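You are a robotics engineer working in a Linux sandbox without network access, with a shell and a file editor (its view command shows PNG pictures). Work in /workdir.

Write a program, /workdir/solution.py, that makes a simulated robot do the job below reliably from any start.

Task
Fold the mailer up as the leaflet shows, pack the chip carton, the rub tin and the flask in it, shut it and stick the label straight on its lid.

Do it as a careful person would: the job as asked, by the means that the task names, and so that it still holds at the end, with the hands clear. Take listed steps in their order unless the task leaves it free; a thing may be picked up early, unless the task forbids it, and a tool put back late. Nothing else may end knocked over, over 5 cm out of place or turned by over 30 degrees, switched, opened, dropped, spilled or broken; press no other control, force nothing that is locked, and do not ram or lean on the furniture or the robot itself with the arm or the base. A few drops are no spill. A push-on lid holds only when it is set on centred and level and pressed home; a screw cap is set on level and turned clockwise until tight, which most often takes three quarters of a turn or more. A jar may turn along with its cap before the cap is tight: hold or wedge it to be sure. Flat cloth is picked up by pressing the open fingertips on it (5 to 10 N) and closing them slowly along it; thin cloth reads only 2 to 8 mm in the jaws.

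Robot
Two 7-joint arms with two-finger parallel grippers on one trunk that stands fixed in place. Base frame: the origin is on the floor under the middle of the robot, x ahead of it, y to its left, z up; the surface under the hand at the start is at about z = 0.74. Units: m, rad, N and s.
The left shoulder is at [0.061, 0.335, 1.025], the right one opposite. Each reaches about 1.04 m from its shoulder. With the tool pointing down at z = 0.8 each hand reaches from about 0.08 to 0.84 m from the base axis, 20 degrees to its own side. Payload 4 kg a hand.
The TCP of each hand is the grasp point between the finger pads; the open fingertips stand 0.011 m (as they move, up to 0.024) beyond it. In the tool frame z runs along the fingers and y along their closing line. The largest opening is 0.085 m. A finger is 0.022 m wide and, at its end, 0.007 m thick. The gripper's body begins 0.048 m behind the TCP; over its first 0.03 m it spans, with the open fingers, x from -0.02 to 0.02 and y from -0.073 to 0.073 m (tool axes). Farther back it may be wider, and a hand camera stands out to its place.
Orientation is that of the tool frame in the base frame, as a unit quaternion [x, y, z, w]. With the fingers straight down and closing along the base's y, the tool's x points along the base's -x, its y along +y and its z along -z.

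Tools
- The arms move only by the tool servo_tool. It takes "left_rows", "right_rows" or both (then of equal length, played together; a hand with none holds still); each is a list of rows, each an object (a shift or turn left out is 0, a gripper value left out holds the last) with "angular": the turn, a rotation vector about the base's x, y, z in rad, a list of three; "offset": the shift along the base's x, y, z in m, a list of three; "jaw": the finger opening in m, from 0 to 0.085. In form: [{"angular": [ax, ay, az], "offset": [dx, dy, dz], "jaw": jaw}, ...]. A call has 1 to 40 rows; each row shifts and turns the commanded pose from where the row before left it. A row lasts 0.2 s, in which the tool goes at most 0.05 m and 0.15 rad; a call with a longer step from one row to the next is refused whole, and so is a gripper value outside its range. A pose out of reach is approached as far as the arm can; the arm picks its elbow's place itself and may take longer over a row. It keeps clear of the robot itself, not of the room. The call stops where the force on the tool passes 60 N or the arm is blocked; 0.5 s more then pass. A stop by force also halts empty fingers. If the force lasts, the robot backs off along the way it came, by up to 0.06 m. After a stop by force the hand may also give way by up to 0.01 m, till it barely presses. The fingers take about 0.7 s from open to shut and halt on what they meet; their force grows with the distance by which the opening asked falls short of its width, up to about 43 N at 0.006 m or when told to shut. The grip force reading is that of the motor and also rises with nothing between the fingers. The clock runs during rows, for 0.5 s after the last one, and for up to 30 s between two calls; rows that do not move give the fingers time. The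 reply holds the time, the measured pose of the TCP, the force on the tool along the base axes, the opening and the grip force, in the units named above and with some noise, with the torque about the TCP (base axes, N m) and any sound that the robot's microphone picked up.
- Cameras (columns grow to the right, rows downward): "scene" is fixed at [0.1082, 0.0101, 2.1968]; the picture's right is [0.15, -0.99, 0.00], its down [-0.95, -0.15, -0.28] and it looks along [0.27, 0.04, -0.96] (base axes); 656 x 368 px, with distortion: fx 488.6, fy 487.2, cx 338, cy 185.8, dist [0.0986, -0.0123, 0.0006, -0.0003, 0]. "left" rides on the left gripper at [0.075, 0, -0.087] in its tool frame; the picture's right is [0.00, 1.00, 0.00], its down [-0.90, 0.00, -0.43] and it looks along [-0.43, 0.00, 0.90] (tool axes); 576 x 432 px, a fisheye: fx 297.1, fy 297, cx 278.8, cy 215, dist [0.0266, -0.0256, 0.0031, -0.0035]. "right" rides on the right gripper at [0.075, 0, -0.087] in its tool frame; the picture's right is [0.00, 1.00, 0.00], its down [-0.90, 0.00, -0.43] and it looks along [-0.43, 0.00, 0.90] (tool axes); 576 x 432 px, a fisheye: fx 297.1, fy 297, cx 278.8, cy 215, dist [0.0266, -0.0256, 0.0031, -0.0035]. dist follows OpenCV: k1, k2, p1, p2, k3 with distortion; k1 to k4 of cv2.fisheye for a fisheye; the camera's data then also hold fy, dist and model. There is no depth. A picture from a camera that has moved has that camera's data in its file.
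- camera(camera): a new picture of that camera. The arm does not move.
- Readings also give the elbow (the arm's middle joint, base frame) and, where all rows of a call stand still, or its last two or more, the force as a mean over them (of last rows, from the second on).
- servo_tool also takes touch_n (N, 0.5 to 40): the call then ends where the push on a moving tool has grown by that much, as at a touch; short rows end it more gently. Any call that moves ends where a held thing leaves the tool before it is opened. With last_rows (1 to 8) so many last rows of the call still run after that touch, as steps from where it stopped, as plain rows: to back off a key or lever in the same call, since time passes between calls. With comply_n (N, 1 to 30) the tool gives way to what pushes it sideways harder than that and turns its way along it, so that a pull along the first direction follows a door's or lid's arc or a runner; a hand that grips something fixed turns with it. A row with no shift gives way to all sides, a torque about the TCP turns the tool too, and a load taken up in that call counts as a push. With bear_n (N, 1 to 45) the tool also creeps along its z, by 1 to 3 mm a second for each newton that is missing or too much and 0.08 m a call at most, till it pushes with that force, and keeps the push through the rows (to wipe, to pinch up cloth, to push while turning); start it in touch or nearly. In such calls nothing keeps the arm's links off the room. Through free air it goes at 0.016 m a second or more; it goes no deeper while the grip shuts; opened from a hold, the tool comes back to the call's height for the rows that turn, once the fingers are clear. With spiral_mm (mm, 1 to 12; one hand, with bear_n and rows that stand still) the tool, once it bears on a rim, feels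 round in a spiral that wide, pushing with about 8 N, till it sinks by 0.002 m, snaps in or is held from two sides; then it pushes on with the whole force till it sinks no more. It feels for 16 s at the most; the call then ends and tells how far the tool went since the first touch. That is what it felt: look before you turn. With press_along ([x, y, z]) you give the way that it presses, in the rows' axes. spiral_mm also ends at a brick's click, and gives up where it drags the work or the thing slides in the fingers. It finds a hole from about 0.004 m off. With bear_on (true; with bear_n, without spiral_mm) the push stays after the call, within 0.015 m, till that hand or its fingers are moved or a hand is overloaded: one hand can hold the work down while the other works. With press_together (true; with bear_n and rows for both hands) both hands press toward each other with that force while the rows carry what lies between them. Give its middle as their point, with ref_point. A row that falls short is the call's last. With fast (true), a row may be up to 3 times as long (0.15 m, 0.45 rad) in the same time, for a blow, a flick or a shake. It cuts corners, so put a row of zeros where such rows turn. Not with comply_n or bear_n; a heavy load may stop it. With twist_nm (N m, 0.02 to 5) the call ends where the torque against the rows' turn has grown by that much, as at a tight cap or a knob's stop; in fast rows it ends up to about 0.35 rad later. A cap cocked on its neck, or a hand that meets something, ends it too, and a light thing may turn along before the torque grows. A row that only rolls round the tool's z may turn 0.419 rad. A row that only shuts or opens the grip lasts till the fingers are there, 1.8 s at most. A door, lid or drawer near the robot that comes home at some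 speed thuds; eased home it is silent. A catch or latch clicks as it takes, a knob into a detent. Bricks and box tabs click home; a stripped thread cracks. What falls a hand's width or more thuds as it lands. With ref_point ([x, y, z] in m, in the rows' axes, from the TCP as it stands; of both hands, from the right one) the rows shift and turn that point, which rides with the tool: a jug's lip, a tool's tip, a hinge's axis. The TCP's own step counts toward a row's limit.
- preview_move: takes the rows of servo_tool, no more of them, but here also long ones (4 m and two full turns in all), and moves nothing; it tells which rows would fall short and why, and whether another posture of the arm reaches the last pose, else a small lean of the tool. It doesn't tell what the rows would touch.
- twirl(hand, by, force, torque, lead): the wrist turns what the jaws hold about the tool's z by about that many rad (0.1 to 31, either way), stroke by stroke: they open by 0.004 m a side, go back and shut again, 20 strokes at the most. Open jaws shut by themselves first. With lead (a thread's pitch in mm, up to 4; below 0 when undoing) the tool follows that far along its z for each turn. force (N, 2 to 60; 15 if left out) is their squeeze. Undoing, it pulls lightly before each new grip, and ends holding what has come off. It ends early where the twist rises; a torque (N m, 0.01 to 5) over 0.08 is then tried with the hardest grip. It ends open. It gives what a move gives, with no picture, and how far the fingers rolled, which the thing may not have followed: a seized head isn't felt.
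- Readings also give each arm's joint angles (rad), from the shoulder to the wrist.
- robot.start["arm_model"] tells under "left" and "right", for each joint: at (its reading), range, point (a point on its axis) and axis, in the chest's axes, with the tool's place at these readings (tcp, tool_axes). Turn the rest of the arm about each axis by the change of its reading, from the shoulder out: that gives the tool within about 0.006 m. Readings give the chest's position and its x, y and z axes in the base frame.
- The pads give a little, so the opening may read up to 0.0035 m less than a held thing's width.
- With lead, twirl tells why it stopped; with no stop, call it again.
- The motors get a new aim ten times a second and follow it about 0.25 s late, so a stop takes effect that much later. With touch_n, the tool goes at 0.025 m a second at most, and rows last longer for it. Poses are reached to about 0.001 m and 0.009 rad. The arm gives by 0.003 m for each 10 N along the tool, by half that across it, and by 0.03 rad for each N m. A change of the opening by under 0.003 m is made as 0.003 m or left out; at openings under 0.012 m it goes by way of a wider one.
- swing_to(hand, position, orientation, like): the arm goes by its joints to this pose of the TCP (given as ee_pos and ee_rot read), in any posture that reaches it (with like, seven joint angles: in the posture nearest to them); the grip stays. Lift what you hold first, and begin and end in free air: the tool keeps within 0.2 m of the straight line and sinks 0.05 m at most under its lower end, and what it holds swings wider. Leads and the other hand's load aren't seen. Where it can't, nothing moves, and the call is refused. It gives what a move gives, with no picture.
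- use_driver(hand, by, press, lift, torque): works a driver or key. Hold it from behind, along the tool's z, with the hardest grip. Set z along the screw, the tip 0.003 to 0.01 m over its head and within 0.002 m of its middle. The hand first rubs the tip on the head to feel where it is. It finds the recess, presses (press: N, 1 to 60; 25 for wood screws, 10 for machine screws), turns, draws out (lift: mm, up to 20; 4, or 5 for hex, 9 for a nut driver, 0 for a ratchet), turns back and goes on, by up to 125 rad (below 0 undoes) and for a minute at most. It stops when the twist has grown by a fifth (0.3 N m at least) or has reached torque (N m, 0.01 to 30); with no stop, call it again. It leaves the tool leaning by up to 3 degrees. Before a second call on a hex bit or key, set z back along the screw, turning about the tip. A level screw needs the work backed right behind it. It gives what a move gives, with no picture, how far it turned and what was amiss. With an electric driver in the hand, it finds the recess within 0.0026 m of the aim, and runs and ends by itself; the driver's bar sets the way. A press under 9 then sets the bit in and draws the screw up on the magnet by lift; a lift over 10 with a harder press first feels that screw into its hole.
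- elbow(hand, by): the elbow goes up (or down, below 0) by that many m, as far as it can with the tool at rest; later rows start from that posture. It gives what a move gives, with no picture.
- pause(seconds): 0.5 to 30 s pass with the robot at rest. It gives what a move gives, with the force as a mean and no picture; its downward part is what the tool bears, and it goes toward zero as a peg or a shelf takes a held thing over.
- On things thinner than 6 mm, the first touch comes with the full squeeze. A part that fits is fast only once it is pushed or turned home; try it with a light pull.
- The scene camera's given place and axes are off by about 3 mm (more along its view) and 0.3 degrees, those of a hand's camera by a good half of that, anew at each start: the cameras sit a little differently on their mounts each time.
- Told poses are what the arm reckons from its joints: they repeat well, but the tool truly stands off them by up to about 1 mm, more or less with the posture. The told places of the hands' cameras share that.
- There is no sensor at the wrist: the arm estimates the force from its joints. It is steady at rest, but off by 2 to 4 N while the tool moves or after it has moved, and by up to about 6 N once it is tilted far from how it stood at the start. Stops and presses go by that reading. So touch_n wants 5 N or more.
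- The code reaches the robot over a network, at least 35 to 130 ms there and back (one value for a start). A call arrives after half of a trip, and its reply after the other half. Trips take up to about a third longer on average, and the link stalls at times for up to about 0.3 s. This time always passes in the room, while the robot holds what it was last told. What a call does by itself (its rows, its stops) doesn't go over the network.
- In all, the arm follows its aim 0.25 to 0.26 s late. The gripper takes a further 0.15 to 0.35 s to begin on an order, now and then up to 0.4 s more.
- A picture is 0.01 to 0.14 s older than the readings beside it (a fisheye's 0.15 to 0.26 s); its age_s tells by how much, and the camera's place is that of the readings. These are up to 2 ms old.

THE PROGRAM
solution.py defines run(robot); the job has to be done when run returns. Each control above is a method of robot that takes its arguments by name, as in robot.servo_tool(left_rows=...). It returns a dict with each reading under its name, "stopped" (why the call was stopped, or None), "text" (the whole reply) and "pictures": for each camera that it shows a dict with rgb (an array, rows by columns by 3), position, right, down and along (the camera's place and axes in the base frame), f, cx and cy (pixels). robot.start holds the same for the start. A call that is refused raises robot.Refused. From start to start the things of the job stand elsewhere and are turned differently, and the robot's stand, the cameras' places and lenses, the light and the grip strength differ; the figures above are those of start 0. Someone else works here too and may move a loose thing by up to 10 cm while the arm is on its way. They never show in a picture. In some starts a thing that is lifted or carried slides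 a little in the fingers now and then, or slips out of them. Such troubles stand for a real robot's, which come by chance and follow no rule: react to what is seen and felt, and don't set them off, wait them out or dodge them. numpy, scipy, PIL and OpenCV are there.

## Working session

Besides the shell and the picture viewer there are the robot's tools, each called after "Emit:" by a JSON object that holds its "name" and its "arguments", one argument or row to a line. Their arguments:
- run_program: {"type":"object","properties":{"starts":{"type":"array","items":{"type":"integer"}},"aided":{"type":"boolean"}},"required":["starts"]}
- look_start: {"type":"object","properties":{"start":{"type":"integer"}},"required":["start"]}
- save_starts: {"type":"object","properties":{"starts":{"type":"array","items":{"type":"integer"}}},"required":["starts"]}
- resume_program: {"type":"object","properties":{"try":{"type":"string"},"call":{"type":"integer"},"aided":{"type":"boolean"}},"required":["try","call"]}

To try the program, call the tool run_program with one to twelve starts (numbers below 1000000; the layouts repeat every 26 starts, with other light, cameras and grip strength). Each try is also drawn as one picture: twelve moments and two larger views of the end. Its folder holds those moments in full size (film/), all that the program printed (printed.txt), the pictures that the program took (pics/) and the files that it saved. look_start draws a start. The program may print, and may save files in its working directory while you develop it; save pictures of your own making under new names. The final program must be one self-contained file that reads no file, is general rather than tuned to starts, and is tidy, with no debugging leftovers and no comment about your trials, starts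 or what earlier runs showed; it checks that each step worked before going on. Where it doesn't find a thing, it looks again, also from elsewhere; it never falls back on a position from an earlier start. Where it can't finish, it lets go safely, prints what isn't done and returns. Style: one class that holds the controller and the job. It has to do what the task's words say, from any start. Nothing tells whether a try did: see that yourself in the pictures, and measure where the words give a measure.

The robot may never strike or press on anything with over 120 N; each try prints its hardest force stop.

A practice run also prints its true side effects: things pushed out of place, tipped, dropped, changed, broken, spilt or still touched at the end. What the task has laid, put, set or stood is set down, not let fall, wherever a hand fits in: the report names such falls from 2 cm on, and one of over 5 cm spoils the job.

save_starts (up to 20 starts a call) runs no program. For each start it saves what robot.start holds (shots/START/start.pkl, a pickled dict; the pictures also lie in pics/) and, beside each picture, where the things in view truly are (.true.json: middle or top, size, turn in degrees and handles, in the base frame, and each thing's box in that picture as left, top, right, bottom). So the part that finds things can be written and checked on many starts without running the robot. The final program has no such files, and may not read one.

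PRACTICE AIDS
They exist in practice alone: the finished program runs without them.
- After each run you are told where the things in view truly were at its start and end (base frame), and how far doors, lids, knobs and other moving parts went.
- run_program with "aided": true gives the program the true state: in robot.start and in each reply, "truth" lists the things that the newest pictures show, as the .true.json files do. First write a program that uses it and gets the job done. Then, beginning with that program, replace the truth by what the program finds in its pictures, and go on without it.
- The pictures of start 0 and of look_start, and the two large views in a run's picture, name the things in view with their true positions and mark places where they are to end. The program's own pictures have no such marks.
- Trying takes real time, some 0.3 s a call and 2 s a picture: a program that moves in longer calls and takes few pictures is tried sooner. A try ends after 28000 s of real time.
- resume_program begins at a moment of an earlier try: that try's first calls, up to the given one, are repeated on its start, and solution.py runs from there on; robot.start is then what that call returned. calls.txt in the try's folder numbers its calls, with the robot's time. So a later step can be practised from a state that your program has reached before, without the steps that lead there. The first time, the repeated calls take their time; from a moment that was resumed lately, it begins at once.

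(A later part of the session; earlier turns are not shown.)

```bash
cd /workdir/dev; cat src/5_table.py src/7_label.py src/8_job.py
```

```text
    # Making room

    def feeder_edge(self):
        """How far to the left the label feeder reaches."""
        return -0.3 if self.label is None else put(self.label, FEEDER_OUTLINE)[:, 1].max()

    def station(self, room, least=-0.02):
        """Where the mailer is folded, with so much room between its middle and the feeder."""
        return vec(min(max(0.45, self.front + 0.07), self.back - 0.32), max(least, self.feeder_edge() + room), SQUARE)

    def table_map(self):
        return grid((self.front - 0.3, -0.75), (self.back + 0.25, self.left + 0.2), 0.005)

    def footprint(self, name):
        return put(self.goods[name], rectangle(GOODS[name]))

    def blank_course(self, goal):
        """Places by which the flat blank slides to a goal, clear of the feeder and the leaflet."""
        cells = self.table_map()
        fixed = cells[..., 0] > self.back
        if self.label is not None:
            fixed |= paint(cells, [put(self.label, FEEDER_OUTLINE)])
        maps = np.dstack([distance(cells, mask) for mask in
                          [fixed] + [paint(cells, [self.footprint(name)]) for name in self.goods]] + [fixed])
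        points = np.vstack([r[0, ::2] for r in RIMS.values()])
        pivot = 0.055 * Y  # the middle of the circle that the blank turns in
        start, end = (put(place, pivot)[:2] for place in (self.box, goal))
        short = wrap(goal[2] - self.box[2])
        vias = [start, end, (start + end) / 2] + [vec(self.back - x, y) for x in (0.25, 0.285, 0.32)
                                                  for y in np.arange(-0.15, 0.26, 0.04)]
        least, best = np.inf, None
        for via in vias:
            for twist in [short] + [short - 360 * np.sign(short)] * int(abs(short) > 120):
                for early, late in ((0, 1), (0.5, 0.5), (0.25, 0.75)):
                    knots = np.array([np.r_[at, self.box[2] + share * twist]
                                      for at, share in ((start, 0), (via, early), (via, late), (end, 1))])
                    marks = np.r_[0, np.cumsum(np.linalg.norm(np.diff(knots, axis=0) * [1, 1, 0.004], axis=1) + 1e-6)]
                    course = np.column_stack([np.interp(span(0, marks[-1], 0.016), marks, k) for k in knots.T])
                    course[:, :2] -= pivot[1] * np.column_stack([-sin(course[:, 2]), cos(course[:, 2])])
                    swept = np.vstack([put(place, points) for place in course[1:]])
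                    rows, columns = np.round((swept[:, :2] - cells[0, 0, :2]) / 0.005).astype(int).T
                    gaps = maps[rows.clip(0, len(maps) - 1), columns.clip(0, maps.shape[1] - 1)].min(0)
                    cost = (marks[-1] + 100 * max(0, 0.018 - gaps[0]) + 0.3 * np.sum(gaps[1:-1] < 0.025)
                            + 20 * max(0, self.front + 0.065 - course[1:, 0].min()))
                    if cost < least:
                        least, best = cost, course
        return best

    def cage(self, hand, place, corner):
        """The pose of shut fingers that stand on the table in a corner between an ear and a side wall."""
        ahead = put(place, corner * vec(0.162, 0.073, 0)) + WRIST * Z - shoulder(hand)
        tilt = np.degrees(np.arcsin(max(0, np.linalg.norm(ahead) - 0.69) / WRIST))
        axes = turn(unit(np.cross(ahead, Z)), tilt) @ lean(-SIDES[hand] * Y)
        shape = FINGERS @ axes.T
        lowest = shape[:, 2].min()
        shape = shape[shape[:, 2] < lowest + CARD] @ turn(Z, place[2]) * corner
        tip = put(place, corner * (vec(0.1493, 0.0603, 0) + 0.0012 - shape.min(0)))
        return self.aloft(*tip[:2], np.interp(tip[0] - self.front, [0, 0.03], [0.0003, -0.0005]) - lowest, axes, 0.0)

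    def cageable(self, place, corner):
        """Whether the left hand can stand in that corner and the right one opposite."""
        tips = {hand: put(place, -s * corner * vec(0.162, 0.073, 0)) for hand, s in SIDES.items()}
        reaches = [np.linalg.norm(tip + WRIST * Z - shoulder(hand)) for hand, tip in tips.items()]
        return (unit(tips["left"] - tips["right"])[1] > cos(82) and 0.275 < min(reaches) and max(reaches) < 0.8
                and min(tip[0] for tip in tips.values()) > self.front - 0.025)

    def slide_blank(self):
        """Slides the flat blank toward its station between two fingertips, as far as one hold allows."""
        goal = self.station(0.29)
        course = self.blank_course(goal)
        if self.clear_way(course, goal):
            return
        corners = [vec(u, v, 0) for u in (-1, 1) for v in (-1, 1)]
        runs = [np.cumprod([self.cageable(place, corner) for place in course]).sum() for corner in corners]
        if max(runs) < 2:
            raise RuntimeError("the blank lies out of the hands' reach")
        course, corner = course[:max(runs)], corners[np.argmax(runs)]
        paths = {hand: [self.cage(hand, place, -s * corner) for place in course] for hand, s in SIDES.items()}
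        wide = {hand: (path[0][0] - 0.005 * SIDES[hand] * corner, *path[0][1:]) for hand, path in paths.items()}
        for hand, (tip, axes, jaw) in wide.items():
            self.travel(hand, (tip + 0.06 * Z, axes, jaw), 0.1, paths[hand])
        self.watch(*SIDES)
        self.move({hand: [(tip + 0.008 * Z, axes, jaw)] for hand, (tip, axes, jaw) in wide.items()}, 0.1)
        self.move({hand: [wide[hand], paths[hand][0]] for hand in SIDES}, 0.03)
        self.move(paths, 0.125)
        self.box = vec(*course[-1][:2], wrap(course[-1][2]))
        self.move({hand: [(path[-1][0] + 0.06 * Z, *path[-1][1:])] for hand, path in paths.items()}, 0.1)

    def blank_ready(self):
        off = self.box - self.station(0.29)
        return abs(off[0]) < 0.012 and -0.012 < off[1] < 0.03 and abs(wrap(off[2])) < 4

    def clear_way(self, course, goal):
        """Moves the goods that lie where the blank is to pass or to be folded. Returns whether any did."""
        cells = self.table_map()
        swept = paint(cells, [put(place, outline) for place in course for outline in OUTLINES.values()])
        folding = paint(cells, [put(goal, outline) for outline in OUTLINES.values()])
        needed = (distance(cells, swept) < 0.016) | (distance(cells, folding) < 0.04)
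        blocking = [name for name in self.goods if needed[paint(cells, [self.footprint(name)])].any()]
        for name in sorted(blocking, key=lambda name: -self.goods[name][1]):
            self.post("right")
            self.achieve(f"move the {name} aside", lambda: self.set_aside(name, needed),
                         lambda: not needed[paint(cells, [self.footprint(name)])].any())
        return bool(blocking)

    # Handling the goods

    def grasp(self, name):
        """Tool axes for taking one of the goods, leaning if it lies far off, with the camera clear of things."""
        centre, options = put(self.goods[name], np.zeros(3)), []
        leans = sorted(((pitch, roll) for pitch in range(-40, 41, 5) for roll in range(-12, 13, 4)),
                       key=lambda angles: abs(angles[0]) + 3 * abs(angles[1]))
        for along in np.outer([1, -1], turn(Z, self.goods[name][2]) @ X):
            for pitch, roll in leans:
                axes = turn(along, roll) @ turn(np.cross(Z, along), pitch) @ lean(along)
                if np.linalg.norm(centre + 0.06 * Z - (WRIST + 0.012) * axes[:, 2] - shoulder("left")) < 0.715:
                    crowding = self.crowding([self.aloft(*centre[:2], 0.005, axes)], self.obstacles("left"))
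                    options.append((crowding - 0.02 * np.sign(along @ vec(1, -1.7, 0)), axes))
                    break
        if not options:
            raise RuntimeError(f"the {name} lies out of reach")
        return min(options, key=lambda option: option[0])[1]

    def locate(self, name):
        """Looks for one of the goods from above."""
        x, y = self.goods.get(name, (0.55, 0.35))[:2]
        spots = [(np.clip(x - 0.02, 0.36, 0.6), y + 0.03, -Y), (0.5, 0.47, -Y), (0.58, 0.3, X), (0.4, 0.3, X), (0.55, 0.2, Y)]
        if not self.search("left", spots, lambda views: self.find_goods(views, [name])):
            raise RuntimeError(f"the {name} isn't to be seen")

    def pick(self, name, then=()):
        """Takes one of the goods, a little off its middle toward the camera, and lifts it just over the others."""
        width = GOODS[name][1]
        for _ in range(4):
            place, axes = self.goods[name], self.grasp(name)
            height = 0.003 + 0.012 * abs(axes[2, 0]) + 0.04 * abs(axes[2, 1])
            offset = 0.009 * unit(axes[:, 0] * [1, 1, 0])[:2]
            tip, axes, _ = self.aloft(*place[:2] + offset, height, axes)
            self.travel("left", (tip - 0.05 * axes[:, 2], axes, OPEN), 0.08, [(tip, axes, OPEN)] * 2 + list(then))
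            if not self.find_goods([self.view("left")], [name]):
                self.locate(name)
            elif np.linalg.norm((self.goods[name] - place)[:2]) < 0.012 and abs(sin(self.goods[name][2] - place[2])) < 0.14:
                break
        else:
            raise RuntimeError(f"the {name} doesn't stay in view")
        tip = self.aloft(*self.goods[name][:2] + offset, height, axes)[0]
        self.run("left", [(tip - 0.02 * axes[:, 2], axes, width + 0.024)], 0.1)
        if self.run("left", [(tip, axes, width + 0.024)], touch=10):
            raise RuntimeError(f"the fingers met something beside the {name}")
        self.grip("left", width - 0.008)
        self.task["left"] = name
        self.check_grip(name)
        self.shift("left", 0.022 * Z, 0.06)
        return height

    def check_grip(self, name):
        if not -0.006 < self.now["left_opening"] - GOODS[name][1] < 0.006:
            raise RuntimeError(f"the {name} isn't in the fingers")

    def set_aside(self, name, needed):
        """Puts one of the goods on the nearest bare spot within easy reach."""
        self.locate(name)
        cells = self.table_map()
        x, y = cells[..., 0], cells[..., 1]
        off_table = (x < self.front) | (x > self.back - 0.03) | (y > self.left)
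        taken = paint(cells, [self.footprint(other) for other in self.goods if other != name]
                      + [put(self.box, outline) for outline in OUTLINES.values()])
        spare = np.minimum.reduce([distance(cells, needed) - 0.064, distance(cells, taken) - 0.084,
                                   distance(cells, off_table) - 0.058])
        reach = np.linalg.norm(cells[..., :2] - shoulder("left")[:2], axis=-1)
        cost = np.linalg.norm(cells[..., :2] - self.goods[name][:2], axis=-1) + 30 * np.maximum(0, -spare)
        cost[(reach < 0.29) | (reach > 0.67) | (y < self.box[1])] = np.inf
        spot = cells[np.unravel_index(cost.argmin(), cost.shape)]
        self.pick(name, [self.aloft(*spot[:2], 0.025, self.grasp(name))])
        self.shift("left", turn(Z, -self.frame[2]) @ (spot - put(self.goods[name], np.zeros(3))), 0.1)
        self.check_grip(name)
        self.goods[name] = vec(*spot[:2], self.goods[name][2])
        self.shift("left", -0.014 * Z, 0.06)
        self.shift("left", -0.014 * Z, 0.02, touch=6)
        self.let_go("left")
        self.grip("left", OPEN)
        if not self.find_goods([self.view("left")], [name]):
            self.locate(name)

    def pack(self, name):
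        """Lays one of the goods in the mailer, on those that are in it."""
        self.look("left")
        if name not in self.goods:
            self.locate(name)
        if self.grasp(name)[2, 2] > -cos(3):
            cells = self.table_map()
            self.set_aside(name, distance(cells, paint(cells, [put(self.box, OUTLINES["base"])])) < 0.1)
        axes, jaw, level = lean(-Y), GOODS[name][1] - 0.008, GOODS_HEIGHT * len(self.packed)
        way_in = [(vec(u, v, 0.088), axes, jaw) for u, v in ((-0.19, -0.035), (-0.1, -0.035), (0, -0.03), (0, -0.005))]
        beside = vec(-0.19, -0.035, 0.025), axes, jaw
        height = self.pick(name)
        self.travel("left", beside, 0.025, way_in)
        self.check_grip(name)
        self.watch("right")
        rest = CARD + level + height
        self.run("left", way_in + [(vec(0, -0.005, rest + 0.009), axes, jaw)], 0.12)
        touched = self.shift("left", -0.018 * Z, 0.02, touch=6)
        self.check_grip(name)
        if not touched or self.tip("left")[2] > rest + 0.012:
            raise RuntimeError(f"the {name} doesn't come to rest in the mailer")
        self.task["left"] = None
        self.packed.append(name)
        del self.goods[name]
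        self.grip("left", jaw + 0.02)
        self.run("left", [(tip + 0.012 * Z, axes, jaw + 0.02) for tip, _, _ in way_in[::-1]])

    # The label. It is pinched by its near right corner; skew is how far from the right the fingers come.

    def label_grip(self, place, skew, height, pitch, ahead=0.0, back=0.0, jaw=0.0):
        """The pose of a hand that holds that corner raised, while the rest of the label lies at a place."""
        along = turn(Z, skew) @ Y
        axes = tool(along * cos(pitch) - Z * sin(pitch), np.cross(Z, along))
        tip = vec(0.028, -0.029 - 0.011 * sin(skew), height) + ahead * along - back * axes[:, 2]
        return local(self.frame, put(place, tip)), turn(Z, place[2] - self.frame[2]) @ axes, jaw

    def peel_path(self, skew):
        return ([self.label_grip(self.label, skew, FEEDER_HEIGHT, 8, back=back, jaw=0.024) for back in (0.04, 0)]
                + [self.label_grip(self.label, skew, FEEDER_HEIGHT + height, pitch, ahead)
                   for height, pitch, ahead in ((0, 8, 0), (0.01, 20, 0.001), (0.025, 35, 0.005), (0.045, 35, 0.015),
                                                (0.07, 35, 0.03), (0.12, 35, 0.03))])

    def lay_path(self, skew, place):
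        return [self.label_grip(place, skew, LID_HEIGHT + height, 35, ahead)
                for height, ahead in ((0.12, 0.03), (0.07, 0.03), (0.045, 0.015), (0.03, 0.008), (0.019, 0.004))]

    def label_spot(self):
        return np.r_[put(self.box, LABEL_SPOT)[:2], self.box[2]]

    def take_label(self):
        """Peels the label off its feeder with the right hand, while the left one keeps it in view."""
        def onward(skew):
            peel, lay = self.peel_path(skew), self.lay_path(skew, self.label_spot())
            twist = rotvec(lay[0][1] @ peel[-1][1].T)
            across = [(peel[-1][0] + t * (lay[0][0] - peel[-1][0]),
                       Rotation.from_rotvec(t * twist).as_matrix() @ peel[-1][1], 0.0) for t in np.linspace(0, 1, 9)]
            return peel + across + lay + [self.label_grip(self.label_spot(), skew, LID_HEIGHT + 0.019, 35, back=0.06)] * 2

        x, y = (0.5, -0.35) if self.label is None else self.label[:2]
        self.post("left")
        if not self.search("right", [(np.clip(x, 0.38, 0.6), y - 0.02, -Y), (0.45, -0.4, -Y), (0.55, -0.25, X)],
                           self.find_label):
            raise RuntimeError("the label isn't to be seen")
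        place, plans = self.label, {}
        for skew in (45, 60, 75, 30, 90):
            plans[skew] = self.plan("right", self.peel_path(skew)[0], 0.14, onward(skew))[0]
            if plans[skew] < 0.02:
                break
        self.skew = min(plans, key=plans.get)
        path = self.peel_path(self.skew)
        self.travel("right", path[0], 0.14, onward(self.skew))
        self.travel("left", self.aloft(min(place[0], 0.5), place[1] + 0.28, 0.26, lean(Y, 0, 35)), 0.2)
        if self.find_label([self.view("left")]) and self.moved(place, self.label):
            raise RuntimeError("the label has been moved")
        self.label = place
        self.run("right", path[1:2], 0.06)
        self.run("right", path[2:3], 0.03)
        self.grip("right", 0.0)
        self.task["right"] = "label"
        self.run("right", path[3:], 0.03)

    def label_on_lid(self, held):
        """The label's place in the mailer's frame, by those edges that lie flat, and whether it is sure."""
        def model(values):
            return [put(box, put(values, sheet) - TABLE_Z * Z)]

        self.travel("left", (vec(-0.07, 0.005, 0.15), lean(X, -25), OPEN), 0.14)
        views = [self.view("left")]
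        box, _, share, _ = self.fit_mailer(views, self.box, self.bends, {})
        box = box if share > 0.5 else self.box
        sheet = rim(rectangle(LABEL, height=LID_HEIGHT), 0.003, 0)
        if held:
            sheet = sheet[:, (sheet[0] - vec(0.028, -0.037, 0)) @ turn(Z, self.skew) @ Y > 0.045]
        images = [(-view["redness"], (view["redness"] < 0.2) & (view["light"] > 0.5), view["redness"] > 0.35)
                  for view in views]
        fits = [self.align(views, images, model, LABEL_SPOT + vec(u, v, 0), vec(0.02, 0.02, 10))
                for u in (0, -0.009, 0.009, 0.018) for v in (0, -0.009, -0.018, 0.006)]
        place, doubt, share = max(fits, key=lambda fit: fit[2])
        self.box = box
        return place, share > 0.6 and max(doubt[:2]) < 0.002 and doubt[2] < 1.5

    def lay_label(self):
        """Lowers the label on the lid, sets it straight, pins it there and lets go of its corner."""
        self.look("left")
        aim = self.label_spot()
        path = self.lay_path(self.skew, aim)
        self.travel("left", (vec(-0.07, 0.005, 0.15), lean(X, -25), OPEN), 0.14)
        self.watch("left")
        self.run("right", path[:1], 0.1, spin=0.5)
        self.run("right", path[1:], 0.04)
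        for _ in range(5):
            place, sure = self.label_on_lid(held=True)
            off = place - LABEL_SPOT if sure else vec(0, 0.008, 0)
            if max(abs(off[:2])) < 0.0025 and abs(off[2]) < 1:
                break
            aim = aim - turn(Z, self.box[2]) @ off
            self.run("right", self.lay_path(self.skew, aim)[-1:], 0.02, spin=0.2)
        pin = LABEL_SPOT + vec(-0.02, 0.025, LID_HEIGHT)
        self.run("left", [(pin + 0.015 * Z, lean(X, -15), 0.0)], 0.1)
        self.shift("left", -0.022 * Z, 0.01, touch=6)
        self.shift("left", -0.004 * Z, 0.02)
        self.task.update(left="press", right=None)
        self.grip("right", 0.014)
        self.run("right", [self.label_grip(aim, self.skew, LID_HEIGHT + 0.019, 35, back=0.06, jaw=0.014)], 0.02)
        self.let_go("left")
        self.laid = True

    def smooth_label(self):
        """Dabs the label down all over, from its far edge to its near one."""
        def height(v):
            self.travel("left", (vec(place[0], v, LID_HEIGHT + 0.008), axes, 0.0), LID_HEIGHT + 0.01)
            self.shift("left", -0.016 * Z, 0.005, touch=6)
            return self.tip("left")[2]

        self.post("right")
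        place, sure = self.label_on_lid(held=False)
        place, axes = place if sure else LABEL_SPOT, lean(X)
        ends = place[1] + vec(0.03, -0.03)
        plane = np.polyfit(ends, [height(v) for v in ends], 1)
        self.shift("left", 0.008 * Z)
        path = []
        for row, v in enumerate(np.linspace(0.042, -0.042, 7)):
            for u in np.linspace(-0.038, 0.038, 5)[::(-1) ** row]:
                spot = put(place, vec(u, v, 0))[:2]
                path += [(np.r_[spot, np.polyval(plane, spot[1]) + rise], axes, 0.0)
                         for rise in (0.006, 0.006, -0.0035, -0.0035, -0.0035, 0.006, 0.006)]
        self.run("left", path, 0.1)
        self.shift("left", 0.05 * Z)

    def stick_label(self):
        self.achieve("take the label", self.take_label, lambda: self.task["right"] == "label", tries=4)
        self.achieve("lay the label on the lid", self.lay_label, lambda: self.laid)
        self.smooth_label()
        place, sure = self.label_on_lid(held=False)
        for hand in SIDES:
            self.post(hand)
        if not sure or abs(place[2]) > 5:
            raise RuntimeError("the label isn't seen to lie straight")

    # The job

    def recover(self):
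        """Frees both hands after a step has gone wrong, setting down whatever is still carried."""
        for hand in SIDES:
            try:
                if self.task[hand] in GOODS and self.now[hand + "_opening"] > GOODS[self.task[hand]][1] - 0.006:
                    self.shift(hand, -(self.tip(hand)[2] + 0.002) * Z, touch=6)
                if self.task[hand] != "label":
                    if self.task[hand] is None and self.tip(hand)[2] < 0.19:
                        self.task[hand] = "nothing"
                    self.let_go(hand)
            except (RuntimeError, self.robot.Refused) as trouble:
                print(f"The {hand} hand couldn't draw back: {trouble}")

    def achieve(self, what, action, done, eye=None, *outcomes, tries=3):
        """Repeats an action until its check holds; eye names the hand that measures the mailer afterwards."""
        for _ in range(tries):
            if done():
                return
            try:
                action()
            except (RuntimeError, self.robot.Refused) as trouble:
                print(f"Trying to {what}: {trouble}")
                self.recover()
            if eye:
                self.look(eye, *outcomes)
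        if not done():
            raise RuntimeError(f"couldn't {what}")

    def bend(self, what, action, eye, expected, least):
        """Folds until the first of the expected bends is at least so large."""
        hinge = next(iter(expected))
        self.achieve(what, action, lambda: self.bends[hinge] >= least, eye, expected)

    def lay_out(self):
        self.survey()
        self.look("left")
        self.achieve("slide the blank square", self.slide_blank, self.blank_ready, "left", tries=10)
        if self.clear_way([self.box], self.box):
            self.look("left")

    def raise_walls(self):
        eye = HANDS[self.front_side()]
        self.bend("crease the front wall", self.crease_front, eye, {"front wall": 47}, 20)
        self.bend("crease the back wall", self.crease_back, "left", {"back wall": 62, "left back ear": 9, "lid": 0}, 35)
        self.bend("stand the back wall up", self.stand_back, "left",
                  {"back wall": 95, "left back ear": -36, "right back ear": -36}, 78)
        self.bend("stand the front wall up", self.stand_front, eye,
                  {"front wall": 93, "left front ear": -36, "right front ear": -36}, 78)

    def close_side(self, s):
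        hand = HANDS[s]
        ears = {f"{hand} front ear": 92, f"{hand} back ear": 92}
        rolled = {f"{hand} outer wall": 90, f"{hand} wall top": 82, f"{hand} inner wall": 98}
        self.achieve(f"fold the {hand} ears in", lambda: self.fold_ears(s),
                     lambda: min(self.bends[name] for name in ears) > 55, hand, ears)
        sprung = dict(zip(rolled, (52, 40, 74)))
        self.sounds = ""
        self.achieve(f"roll the {hand} side over", lambda: self.roll_side(s),
                     lambda: "click" in self.sounds and self.bends[f"{hand} outer wall"] > 80, hand, rolled, sprung, tries=4)
        self.bends.update({**rolled, **dict.fromkeys(ears, 90), "front wall": 90, "back wall": 90})
        self.loose -= {*rolled, *ears, "front wall", "back wall"}

    def bring(self, place):
        """Draws the folded mailer to a place and lets go of it."""
        def draw():
            self.carry("left", place)
            self.let_go("left")

        self.achieve("move the mailer", draw, lambda: self.task["left"] is None
                     and np.linalg.norm((place - self.box)[:2]) < 0.025 and abs(wrap(self.box[2] - SQUARE)) < 6, "left")

    def pack_goods(self):
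        self.bring(vec(0.48, max(-0.03, self.feeder_edge() + 0.23), SQUARE))
        for name in GOODS:
            self.achieve(f"pack the {name}", lambda: self.pack(name), lambda: name in self.packed, tries=5)

    def close_lid(self):
        self.look("left")
        self.bring(vec(0.53, max(0.1, self.feeder_edge() + 0.3), SQUARE))
        for s, hand in HANDS.items():
            self.bend(f"fold the {hand} wing in", lambda: self.fold_wing(s), hand, {f"{hand} wing": 100}, 70)
        self.achieve("shut the lid", self.shut, lambda: self.bends["lid"] > 84, "left",
                     *({"lid": lid, "tuck": tuck} for lid, tuck in ((90, 89), (67, 104), (53, 42), (20, 50))))
        self.bends.update(lid=91, tuck=88)
        self.loose.clear()

    def steps(self):
        return [("lay the blank out", self.lay_out), ("raise the front and back walls", self.raise_walls),
                ("close the left side", lambda: self.close_side(-1)), ("close the right side", lambda: self.close_side(1)),
                ("pack the goods", self.pack_goods), ("shut the lid", self.close_lid), ("stick the label on", self.stick_label)]

    def work(self):
        steps = self.steps()
        try:
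            while steps:
                steps[0][1]()
                steps.pop(0)
        except (RuntimeError, self.robot.Refused) as trouble:
            print(f"Stopped: {trouble}. Not done: {', '.join(what for what, _ in steps)}.")
            self.recover()


def run(robot):
    MailerPacker(robot).work()
```

```bash
cd /workdir/dev; cat src/6_fold.py
```

```text
    # Finger work on flaps. A flap turns about a hinge point from the direction out toward up.

    @staticmethod
    def under(hinge, out, up, angle, reach, axes, shape=FINGERS):
        """Where the fingertips lie against a flap's underside, so far from its hinge."""
        along, away = out * cos(angle) + up * sin(angle), out * sin(angle) - up * cos(angle)
        return hinge + reach * along + (CARD / 2 + (shape @ axes.T @ -away).max()) * away

    def against(self, hinge, out, up, angle, length, overlap, axes, shape=FINGERS):
        """Where the fingers touch a flap, with their tips or, if they lean over it, with their sides."""
        along, away = out * cos(angle) + up * sin(angle), out * sin(angle) - up * cos(angle)
        back = -axes[:, 2]
        if back @ away >= 0 or back @ along < 0.3:
            return self.under(hinge, out, up, angle, length - overlap, axes, shape)
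        shaft = unit(along * (back @ along) + away * (back @ away))
        flank = unit(away - shaft * (away @ shaft))
        edge = hinge + length * along + CARD / 2 * away + (shape @ axes.T @ -flank).max() * flank
        return edge - shaft * min(overlap, (edge[2] - 0.005) / max(shaft[2], 1e-6))

    def shove(self, hinge, out, reach, axes, first, last):
        """The path that pushes a wall up from one angle to another; axes gives the tool's for each."""
        return [(self.under(hinge, out, Z, a, reach, axes(a)), axes(a), 0.0) for a in span(first, last)]

    def press(self, hand, spot, axes, force, top=0.12):
        """Holds the mailer down with open fingertips."""
        other = HANDS[-SIDES[hand]]
        self.let_go(hand)
        self.travel(hand, (spot + 0.008 * Z, axes, OPEN), top)
        if self.task[other] is None and self.tip(other)[2] > 0.15:
            self.watch(other)
        self.sync(hand)
        zero = self.force(hand)
        self.task[hand] = "press"
        self.shift(hand, -(0.006 + force[2] / 4000) * Z, 0.05)
        self.bear(hand, force, zero)

    def prise(self, hand, hinge, out, length, axes, push, then):
        """Starts a flat flap's fold by pressing on its edge and rolling it up."""
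        back = (FINGERS[FINGERS[:, 2] == 0] @ axes.T @ -out).max()

        def pose(angle, depth, height=-0.0008):
            return hinge + (length - depth) * (out * cos(angle) + Z * sin(angle)) + back * out + height * Z, axes, 0.0

        self.travel(hand, pose(0, -0.006, 0.006), then=then)
        self.sync(hand)
        zero, depth = self.force(hand), 0.003
        self.run(hand, [pose(0, -0.006), pose(0, depth)], 0.03)
        for _ in range(4):
            lack = push - (self.force(hand) - zero) @ out
            if lack < 1.5:
                break
            depth += min(0.004, lack / 2200)
            self.run(hand, [pose(0, depth)], 0.03)
        self.run(hand, [pose(a, depth) for a in span(2, 44, 4)], 0.04)
        self.run(hand, [pose(a, depth) for a in span(44, 22, 5)] + [pose(22, -0.014)], 0.06)

    def overfold(self, hand, hinge, out, axes, first):
        """Folds a wall nearly flat onto the base, so that it springs back to upright."""
        goal, aim, marks = 161, 158, np.arange(130, 181)
        heights = np.array([self.under(hinge, out, Z, a, 0.06, axes(a))[2] for a in marks])
        self.run(hand, self.shove(hinge, out, 0.06, axes, first, aim), 0.08)
        for _ in range(12):
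            angle = np.interp(-self.tip(hand)[2], -heights, marks)
            if angle > goal - 1:
                break
            if aim - angle < 10 and aim < goal + 9:
                aim = min(goal + 9, aim + max(1.5, 11 - (aim - angle)))
                self.run(hand, self.shove(hinge, out, 0.06, axes, aim, aim), 0.03)
            else:
                self.pause(1)
        self.run(hand, self.shove(hinge, out, 0.06, axes, goal + 2, goal + 2), 0.03)
        self.pause(2)
        self.run(hand, self.shove(hinge, out, 0.06, axes, goal, 84), 0.08)

    # The front and back walls

    def hold_base(self, s):
        self.press(HANDS[s], vec(s * 0.03, 0.035, 0), lean(-Y, 0, 12), vec(0, 4, 32))

    def hold_side(self, s):
        self.press(HANDS[s], vec(s * 0.195, 0, 0), lean(s * X, s * 10), vec(0, -3, 34), top=0.06)

    def front_side(self):
        """The side whose hand has room to work between the mailer and the robot."""
        return 1 if self.box[1] > 0.05 else -1

    def crease_front(self):
        def axes(angle):
            return lean(-s * X, 0, np.interp(angle, [20, 90], [-25, -10]))

        s = self.front_side()
        hand, hinge = HANDS[s], vec(s * 0.015, -0.059, CARD / 2)
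        path = [(self.against(hinge, -Y, Z, a, 0.0708, 0.012, axes(a)), axes(a), 0.0) for a in span(10, 105)]
        self.post(hand)
        self.hold_base(-s)
        self.prise(hand, vec(s * 0.025, -0.059, 0), -Y, 0.0703, lean(-s * X, 0, -3), 13, path)
        self.run(hand, [(path[0][0] - 0.012 * Y, *path[0][1:])] + path, 0.08)
        self.run(hand, path[:4:-1], 0.1)
        self.shift(hand, vec(0, -0.02, 0.05))
        self.let_go(HANDS[-s])

    def crease_back(self):
        """Raises the back wall, with the lid on it, by its left ear."""
        hand, level = "left", tool(X * cos(28) - Y * sin(28), Y)
        hinge, corner = vec(-0.095, 0.088, CARD / 2), vec(-0.095, 0.059, CARD / 2)

        def ear(angle):
            return -X * cos(angle) + Z * sin(angle)

        def fork(angle, depth, jaw=0.03):
            edge = hinge + 0.054 * ear(angle) - CARD / 2 * ear(angle + 90)
            return edge - depth * ear(55) + jaw / 2 * ear(145), turn(Y, 55) @ level, jaw

        def stroke(wall, bend):
            rotation = turn(X, wall) @ turn(Y, bend)
            return corner + rotation @ turn(Y, -55) @ (fork(55, 0.028, CARD)[0] - corner), rotation @ level, 0.0

        tip, axes, jaw = fork(16, 0.003)
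        raising = [stroke(a, np.interp(a, [20, 85], [55, 0])) for a in range(5, 126, 5)]
        self.post(hand)
        self.hold_base(1)
        self.prise(hand, vec(-0.095, 0.092, 0), -X, 0.054, lean(Y, -3, 0), 9, raising)
        self.travel(hand, (tip - 0.012 * X + 0.03 * Z, axes, jaw), 0)
        self.run(hand, [(tip - 0.012 * X, axes, jaw)]
                 + [fork(16 + 39 * t, 0.003 + 0.025 * t) for t in np.linspace(0, 1, 7)], 0.06)
        self.run(hand, [(*fork(55, 0.028, CARD)[:2], 0.0)], 0.03)
        self.task[hand] = "ear"
        self.hold_side(1)
        self.run(hand, raising, 0.08, spin=0.6)
        self.pause(2)
        self.run(hand, [stroke(a, 0) for a in range(120, 64, -5)], 0.06, spin=0.6)
        self.let_go(hand)
        self.let_go("right")

    def stand_back(self):
        def axes(angle):
            return lean(X, *np.interp(angle, [90, 135], [1, 0]) * vec(-30, 25))

        hinge, first = vec(0.01, 0.059, CARD / 2), min(65, self.bends["back wall"] + 5)
        tip, start, jaw = self.shove(hinge, Y, 0.06, axes, first, first)[0]
        self.post("left")
        self.hold_side(1)
        self.travel("left", (tip + 0.06 * Y - 0.2 * X, start, jaw), 0.1, self.shove(hinge, Y, 0.06, axes, first, 160))
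        self.shift("left", 0.2 * X)
        self.overfold("left", hinge, Y, axes, first)
        tip, end, jaw = self.here("left")
        self.run("left", [(tip + 0.03 * Y, end, jaw), (tip + 0.03 * Y - 0.24 * X, end, jaw)])
        self.let_go("right")

    def stand_front(self):
        def axes(angle):
            return lean(-s * X, s * 10, np.interp(angle, [50, 90, 130], [-20, -15, -10]))

        s = self.front_side()
        hand, hinge = HANDS[s], vec(-s * 0.02, -0.059, CARD / 2)
        path = self.shove(hinge, -Y, 0.06, axes, 35, 160)
        self.post(hand)
        self.hold_side(-s)
        self.travel(hand, (path[0][0] - 0.02 * Y, *path[0][1:]), 0.1, path)
        self.overfold(hand, hinge, -Y, axes, 35)
        self.shift(hand, 0.06 * Z)
        self.let_go(HANDS[-s])

    # Holding and moving the mailer by its front wall

    def take_handle(self, hand):
        s = SIDES[hand]
        if self.task[hand] == "wall":
            return
        self.let_go(HANDS[-s])
        self.look(hand)
        tip, axes = vec(s * 0.05, -0.0605, 0.044), lean(s * X, s * 20, -2)
        self.travel(hand, (tip - 0.045 * axes[:, 2] - 0.003 * Y, axes, 0.045), 0.13, [(tip, axes, 0.0)])
        self.watch(HANDS[-s])
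        self.run(hand, [(tip - 0.003 * Y, axes, 0.045)], 0.1)
        self.run(hand, [(tip, axes, 0.02)], 0.03)
        self.grip(hand, 0.0)
        self.task[hand] = "wall"

    def carry(self, hand, place):
        """Takes the mailer by its front wall and draws it to a place."""
        self.take_handle(hand)
        if self.moved(self.box, place):
            tip, axes, jaw = self.here(hand)
            goal = local(self.frame, put(place, tip)), turn(Z, place[2] - self.frame[2]) @ axes, jaw
            other = HANDS[-SIDES[hand]]
            if (place[1] - self.box[1]) * SIDES[other] < 0:
                self.box = place
                self.post(other)
                self.box = self.frame
            self.run(hand, [(tip + 0.002 * Z, axes, jaw), (goal[0] + 0.002 * Z, *goal[1:]), goal], 0.1)
            self.box = self.frame = place

    # The ears and the side walls

    def ear_path(self, s, wall, first, last):
        path = []
        for angle in span(first, last, 8):
            if wall == "back":
                hinge, inward = vec(s * 0.095, 0.059, np.interp(angle, [60, 110], [0.015, 0.03])), -Y
                axes = lean(s * X, s * np.interp(angle, [0, 30, 60, 95, 130, 160], [40, 42, 45, 32, 15, 5]),
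                            np.interp(angle, [-5, 25, 55, 90, 130, 160], [12, -3, -20, -21, -22, -23]))
            else:
                hinge, inward = vec(s * 0.095, -0.059, 0.036), Y
                axes = lean(-Y, s * np.interp(angle, [0, 90, 160], [5, 8, 5]),
                            np.interp(angle, [0, 45, 130, 160], [-8, 0, 6, 8]))
            path.append((self.against(hinge, s * X, inward, angle, 0.054, 0.013, axes), axes, 0.0))
        return path

    def steady(self, s):
        """Has the other hand hold the mailer where side s can be folded, and measures it there."""
        holder, place = HANDS[-s], self.station(0.4 if s > 0 else 0.29)
        if self.task[holder] != "wall":
            self.carry(holder, place)
            self.look(HANDS[s])

    def fold_ears(self, s):
        hand = HANDS[s]
        self.steady(s)
        for wall, top, lead_in in (("back", 0.12, [vec(0.06 * s, 0.02, 0.03), 0.02 * Y]), ("front", 0.1, [-0.01 * Y])):
            path = self.ear_path(s, wall, -55, 158)
            path = [(path[0][0] + offset, *path[0][1:]) for offset in lead_in] + path
            self.travel(hand, path[0], top, path)
            self.run(hand, path[1:], 0.09)
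            self.pause(4)
            self.run(hand, self.ear_path(s, wall, 158, 75), 0.1)
            self.shift(hand, 0.07 * Z)

    def roll_path(self, s, first, last):
        """Rolls a side over: one finger leads the inner wall round and the other backs the outer wall."""
        def direction(angle):
            return s * X * cos(angle) + Z * sin(angle)

        path = []
        for angle in span(first, last, 5):
            outer = np.interp(angle, [0, 20, 60, 115], [0, 8, 35, 90])
            top = np.interp(angle, [0, 20, 60, 115, 180, 254], [0, 10, 17, 20, 52, 86])
            hinge = vec(s * 0.0983, 0, CARD / 2) + 0.071 * direction(outer) + 0.0069 * direction(outer + top)
            tilt = np.interp(angle, [20, 60, 110, 150, 205, 250], [30, 30, 20, 12, 10, -11])
            axes = lean(-Y, s * tilt, -6)
            reach = np.interp(angle, [90, 125, 170, 250], [0.048, 0.057, 0.057, 0.051])
            sense = np.sign(axes[0, 1] * s)
            outward = sense * axes[:, 1]
            pad = self.against(hinge, s * X, Z, angle, 0.0683, 0.0683 - reach, axes, FINGER * [1, -sense, 1])
            backing = np.interp(angle, [170, 195], [0.108, 0.1008]) - 0.037 * sin(min(tilt, 0))
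            jaw = (backing - s * pad[0]) / (s * outward[0]) * np.interp(angle, [135, 172], [0, 1])
            path.append((pad + outward * jaw / 2, axes, max(jaw, 0)))
        return path

    def lift_side(self, s):
        """Starts the folds of a flat side by pressing on its end and rolling it up."""
        def pose(angle, depth=None, height=0.0):
            if depth is None:
                depth = np.interp(angle, [0, 8, 18, 45], [0.003, 0.005, 0.01, 0.022])
            tilt = np.interp(angle, [3, 14], [2, 30])
            end = vec(s * 0.0983, 0, CARD / 2 + height) + (0.1462 - depth) * vec(s * cos(angle), 0, sin(angle))
            beyond = np.interp(angle, [5, 20], [0.0021, 0.004])
            return (end + 0.006 * vec(s * cos(tilt), 0, -sin(tilt)) - beyond * vec(s * sin(tilt), 0, cos(tilt)),
                    lean(-Y, s * tilt, -6), 0.0)

        hand = HANDS[s]
        self.travel(hand, pose(0, -0.007, 0.006), 0.1, [pose(a) for a in (0, 10, 20, 45)] + self.roll_path(s, 20, 250))
        self.run(hand, [pose(0, -0.007), pose(0)], 0.03)
        self.run(hand, [pose(a) for a in span(1, 14, 1.5)], 0.04)
        self.run(hand, [pose(a) for a in span(16, 28, 3)], 0.06)
        self.run(hand, [pose(a) for a in span(30, 45, 3)], 0.06)
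        self.run(hand, [pose(a) for a in span(42, 22, 5)] + [pose(22, -0.02)], 0.08)

    def roll_side(self, s):
        """Rolls a side over the ears, or catches one that has sprung back, and squeezes it flat."""
        def backing(point, tilt, gap, jaw):
            axes = lean(-Y, s * tilt, -6)
            return point - axes[:, 1] * np.sign(axes[0, 1] * s) * gap / 2, axes, jaw

        def clamp(tilt, gap, jaw):
            return backing(vec(s * 0.0998, 0, 0.059) + 0.037 * lean(-Y, s * tilt, -6)[:, 2], tilt, gap, jaw)

        hand = HANDS[s]
        self.steady(s)
        if self.bends[hand + " inner wall"] > 50:
            self.travel(hand, backing(vec(s * 0.18, 0, 0.04), 38, OPEN, OPEN), 0.13, self.roll_path(s, 195, 250))
            self.run(hand, [backing(vec(s * 0.106, 0, 0.045), 38, OPEN, OPEN)] + self.roll_path(s, 195, 215), 0.05)
        else:
            self.lift_side(s)
            tip, axes, jaw = self.roll_path(s, 20, 20)[0]
            self.run(hand, [(tip + 0.02 * s * X + z * Z, axes, jaw) for z in (0.01, 0)] + self.roll_path(s, 20, 135), 0.1)
            self.run(hand, self.roll_path(s, 135, 175), 0.04)
            self.run(hand, self.roll_path(s, 175, 215), 0.04)
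        self.sounds = ""
        self.run(hand, self.roll_path(s, 215, 250), 0.04)
        self.run(hand, [clamp(7 * t - 11, 0.033 - 0.015 * t, 0.031 - 0.019 * t) for t in np.linspace(0, 1, 7)], 0.03)
        self.run(hand, [clamp(4 * t - 4, 0.018 - 0.008 * t, 0.012 - 0.012 * t) for t in np.linspace(0, 1, 5)], 0.03)
        self.seat_side(s)

    def seat_side(self, s):
        """With the fingers lightly astride a rolled side, presses its top with the palm until the tabs click."""
        hand, axes = HANDS[s], lean(-Y, 0, -22)
        for jaw in (0.0095, 0.0085, 0.0075):
            self.grip(hand, 0.016)
            self.run(hand, [(vec(s * 0.094, 0.028, z), axes, 0.016) for z in (0.023, 0.018)], 0.04)
            self.grip(hand, jaw)
            for _ in range(12):
                if "click" in self.sounds or self.force(hand)[2] > 42:
                    break
                self.shift(hand, -0.004 * Z, 0.02)
            self.pause(1 if "click" in self.sounds else 4)
            self.run(hand, [(self.tip(hand) + 0.002 * Z, axes, jaw)], 0.04)
            if "click" in self.sounds:
                break
        self.grip(hand, 0.025)
        self.shift(hand, 0.09 * Z)

    # The lid

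    @staticmethod
    def tuck_pinch(s, lid, tuck, jaw=0.0, back=0.0):
        axes, rotation = lean(s * X, s * 62), turn(X, lid + tuck)
        ridge = LID_HINGE + turn(X, lid) @ (0.1145 * Z)
        return ridge + rotation @ (vec(s * 0.05, 0, 0.04) - back * axes[:, 2]), rotation @ axes, jaw

    def hold_tuck(self, s):
        hand, other = HANDS[s], HANDS[-s]
        lid, tuck = self.bends["lid"] + 90 - self.bends["back wall"], max(0, self.bends["tuck"])
        if self.task[other] is None:
            self.post(other)
        self.travel(hand, self.tuck_pinch(s, lid, tuck, 0.05, 0.06), 0.2, [self.tuck_pinch(s, 0, a) for a in span(0, 100)])
        if self.task[other] is None:
            self.watch(other)
        self.run(hand, [self.tuck_pinch(s, lid, tuck, 0.05)], 0.1)
        self.run(hand, [self.tuck_pinch(s, lid, tuck, 0.02)], 0.03)
        self.grip(hand, 0.0)
        self.task[hand] = "tuck"

    def hold_rim(self):
        """Holds the mailer down by the top of its right side, clear of the lid's way."""
        if self.task["right"] is None:
            self.post("left")
            self.press("right", vec(0.104, 0, 0.072), lean(X, 25), vec(0, 0, 14), top=0.11)

    def wing_path(self, s, first, last):
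        path = []
        for angle in span(first, last, 8):
            axes = lean(s * X, s * np.interp(angle, [0, 60, 100, 140, 175], [50, 50, 40, 25, 15]),
                        np.interp(angle, [0, 45, 90, 130, 175], [5, -10, -20, -30, -38]))
            path.append((self.against(vec(s * 0.087, 0.06, 0.138), s * X, -Y, angle, 0.061, 0.014, axes), axes, 0.0))
        return path

    def fold_wing(self, s):
        hand, path = HANDS[s], self.wing_path(s, -15, 177)
        tip, axes, jaw = path[0]
        self.hold_tuck(-s)
        self.travel(hand, (tip + vec(0.05 * s, 0.01, 0.02), axes, jaw), 0.16, path)
        self.run(hand, [(tip + 0.01 * Y, axes, jaw)] + path, 0.09)
        self.pause(4)
        self.run(hand, self.wing_path(s, 177, 85), 0.1)
        self.shift(hand, vec(0.08 * s, -0.03, 0))
        self.let_go(HANDS[-s])

    def fold_tuck(self):
        """Creases the tuck. A lid that leans forward is first bent back, so that it stands stiff."""
        lid, tuck = self.bends["lid"], max(0, self.bends["tuck"])
        self.hold_rim()
        self.hold_tuck(-1)
        if lid > 8:
            self.run("left", [self.tuck_pinch(-1, a, tuck) for a in span(lid, -30)], 0.1)
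            self.pause(3)
            self.run("left", [self.tuck_pinch(-1, a, tuck) for a in span(-30, 0)], 0.1)
        self.run("left", [self.tuck_pinch(-1, 0, a) for a in span(tuck, 100)], 0.1)
        self.pause(5)
        self.run("left", [self.tuck_pinch(-1, 0, a) for a in span(100, 54)], 0.1)
        self.let_go("left")

    def shut(self):
        """Pinches the tuck in against the lid, steers it behind the front wall and presses the lid home."""
        def roof(lid, tuck):
            ridge = LID_HINGE + turn(X, lid) @ (0.1145 * Z)
            return (ridge + turn(X, lid + tuck) @ vec(0, CARD / 2, np.interp(tuck, [70, 105], [0.034, 0.044])),
                    ridge + turn(X, lid) @ vec(0, CARD / 2, -0.04))

        def straddle(front, tilt, jaw):
            return front + vec(0, cos(tilt), -sin(tilt)) * jaw / 2, lean(-X, 0, tilt), jaw

        def slope(front, back):
            return np.degrees(np.arctan2(front[2] - back[2], back[1] - front[1]))

        def pinch(first, last):
            path = []
            for tuck in span(first, last, 3):
                front, back = roof(np.interp(tuck, [55, 72, 87, 100, 113], [0, 14, 27, 38, 52]), tuck)
                jaw = min(OPEN, np.linalg.norm(back - front) + np.interp(tuck, [80, 95], [0.02, 0]))
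                path.append(straddle(front, min(slope(front, back), np.interp(tuck, [50, 75], [-18, 8])), jaw))
            return path

        def close(first):
            path = []
            for lid in span(first, 90, 2):
                tilt = np.interp(lid, [63, 80], [slope(*roof(63, 113)), 0])
                jaw = np.interp(lid, [63, 76], [np.linalg.norm(np.subtract(*roof(63, 113))), OPEN])
                path.append(straddle(roof(lid, 113)[1] - vec(0, cos(tilt), -sin(tilt)) * jaw, tilt, jaw))
            return path

        def steer():
            if self.bends["lid"] > 8 or self.bends["tuck"] < 40:
                self.fold_tuck()
                self.look("right", {"lid": 0, "tuck": 54})
            start = self.bends["tuck"] - 9
            tip, axes, jaw = pinch(start, start)[0]
            self.travel("left", (tip + 0.02 * Z, axes, jaw), 0.25, pinch(start, 113))
            holds = [straddle(front, slope(front, back), np.linalg.norm(back - front))
                     for front, back in (roof(lid, 113) for lid in span(52, 63, 2))]
            for path in (pinch(start, 75), pinch(75, 95), pinch(95, 113), holds, close(63)[:8]):
                if self.run("left", path, 0.04, touch=15):
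                    raise RuntimeError("the lid doesn't give way")

        self.hold_rim()
        if self.bends["lid"] > (58 if self.bends["tuck"] > 85 else 72):
            self.travel("left", close(min(self.bends["lid"] - 8, 76))[0], 0.16)
            self.run("left", close(min(self.bends["lid"] - 8, 76)), 0.02)
        else:
            steer()
            self.run("left", close(63)[8:], 0.03)
        self.shift("left", -0.004 * Z, 0.02)
        self.shift("left", 0.01 * Z, 0.02)
        self.shift("left", 0.06 * Z, 0.05)
        self.let_go("right")
```

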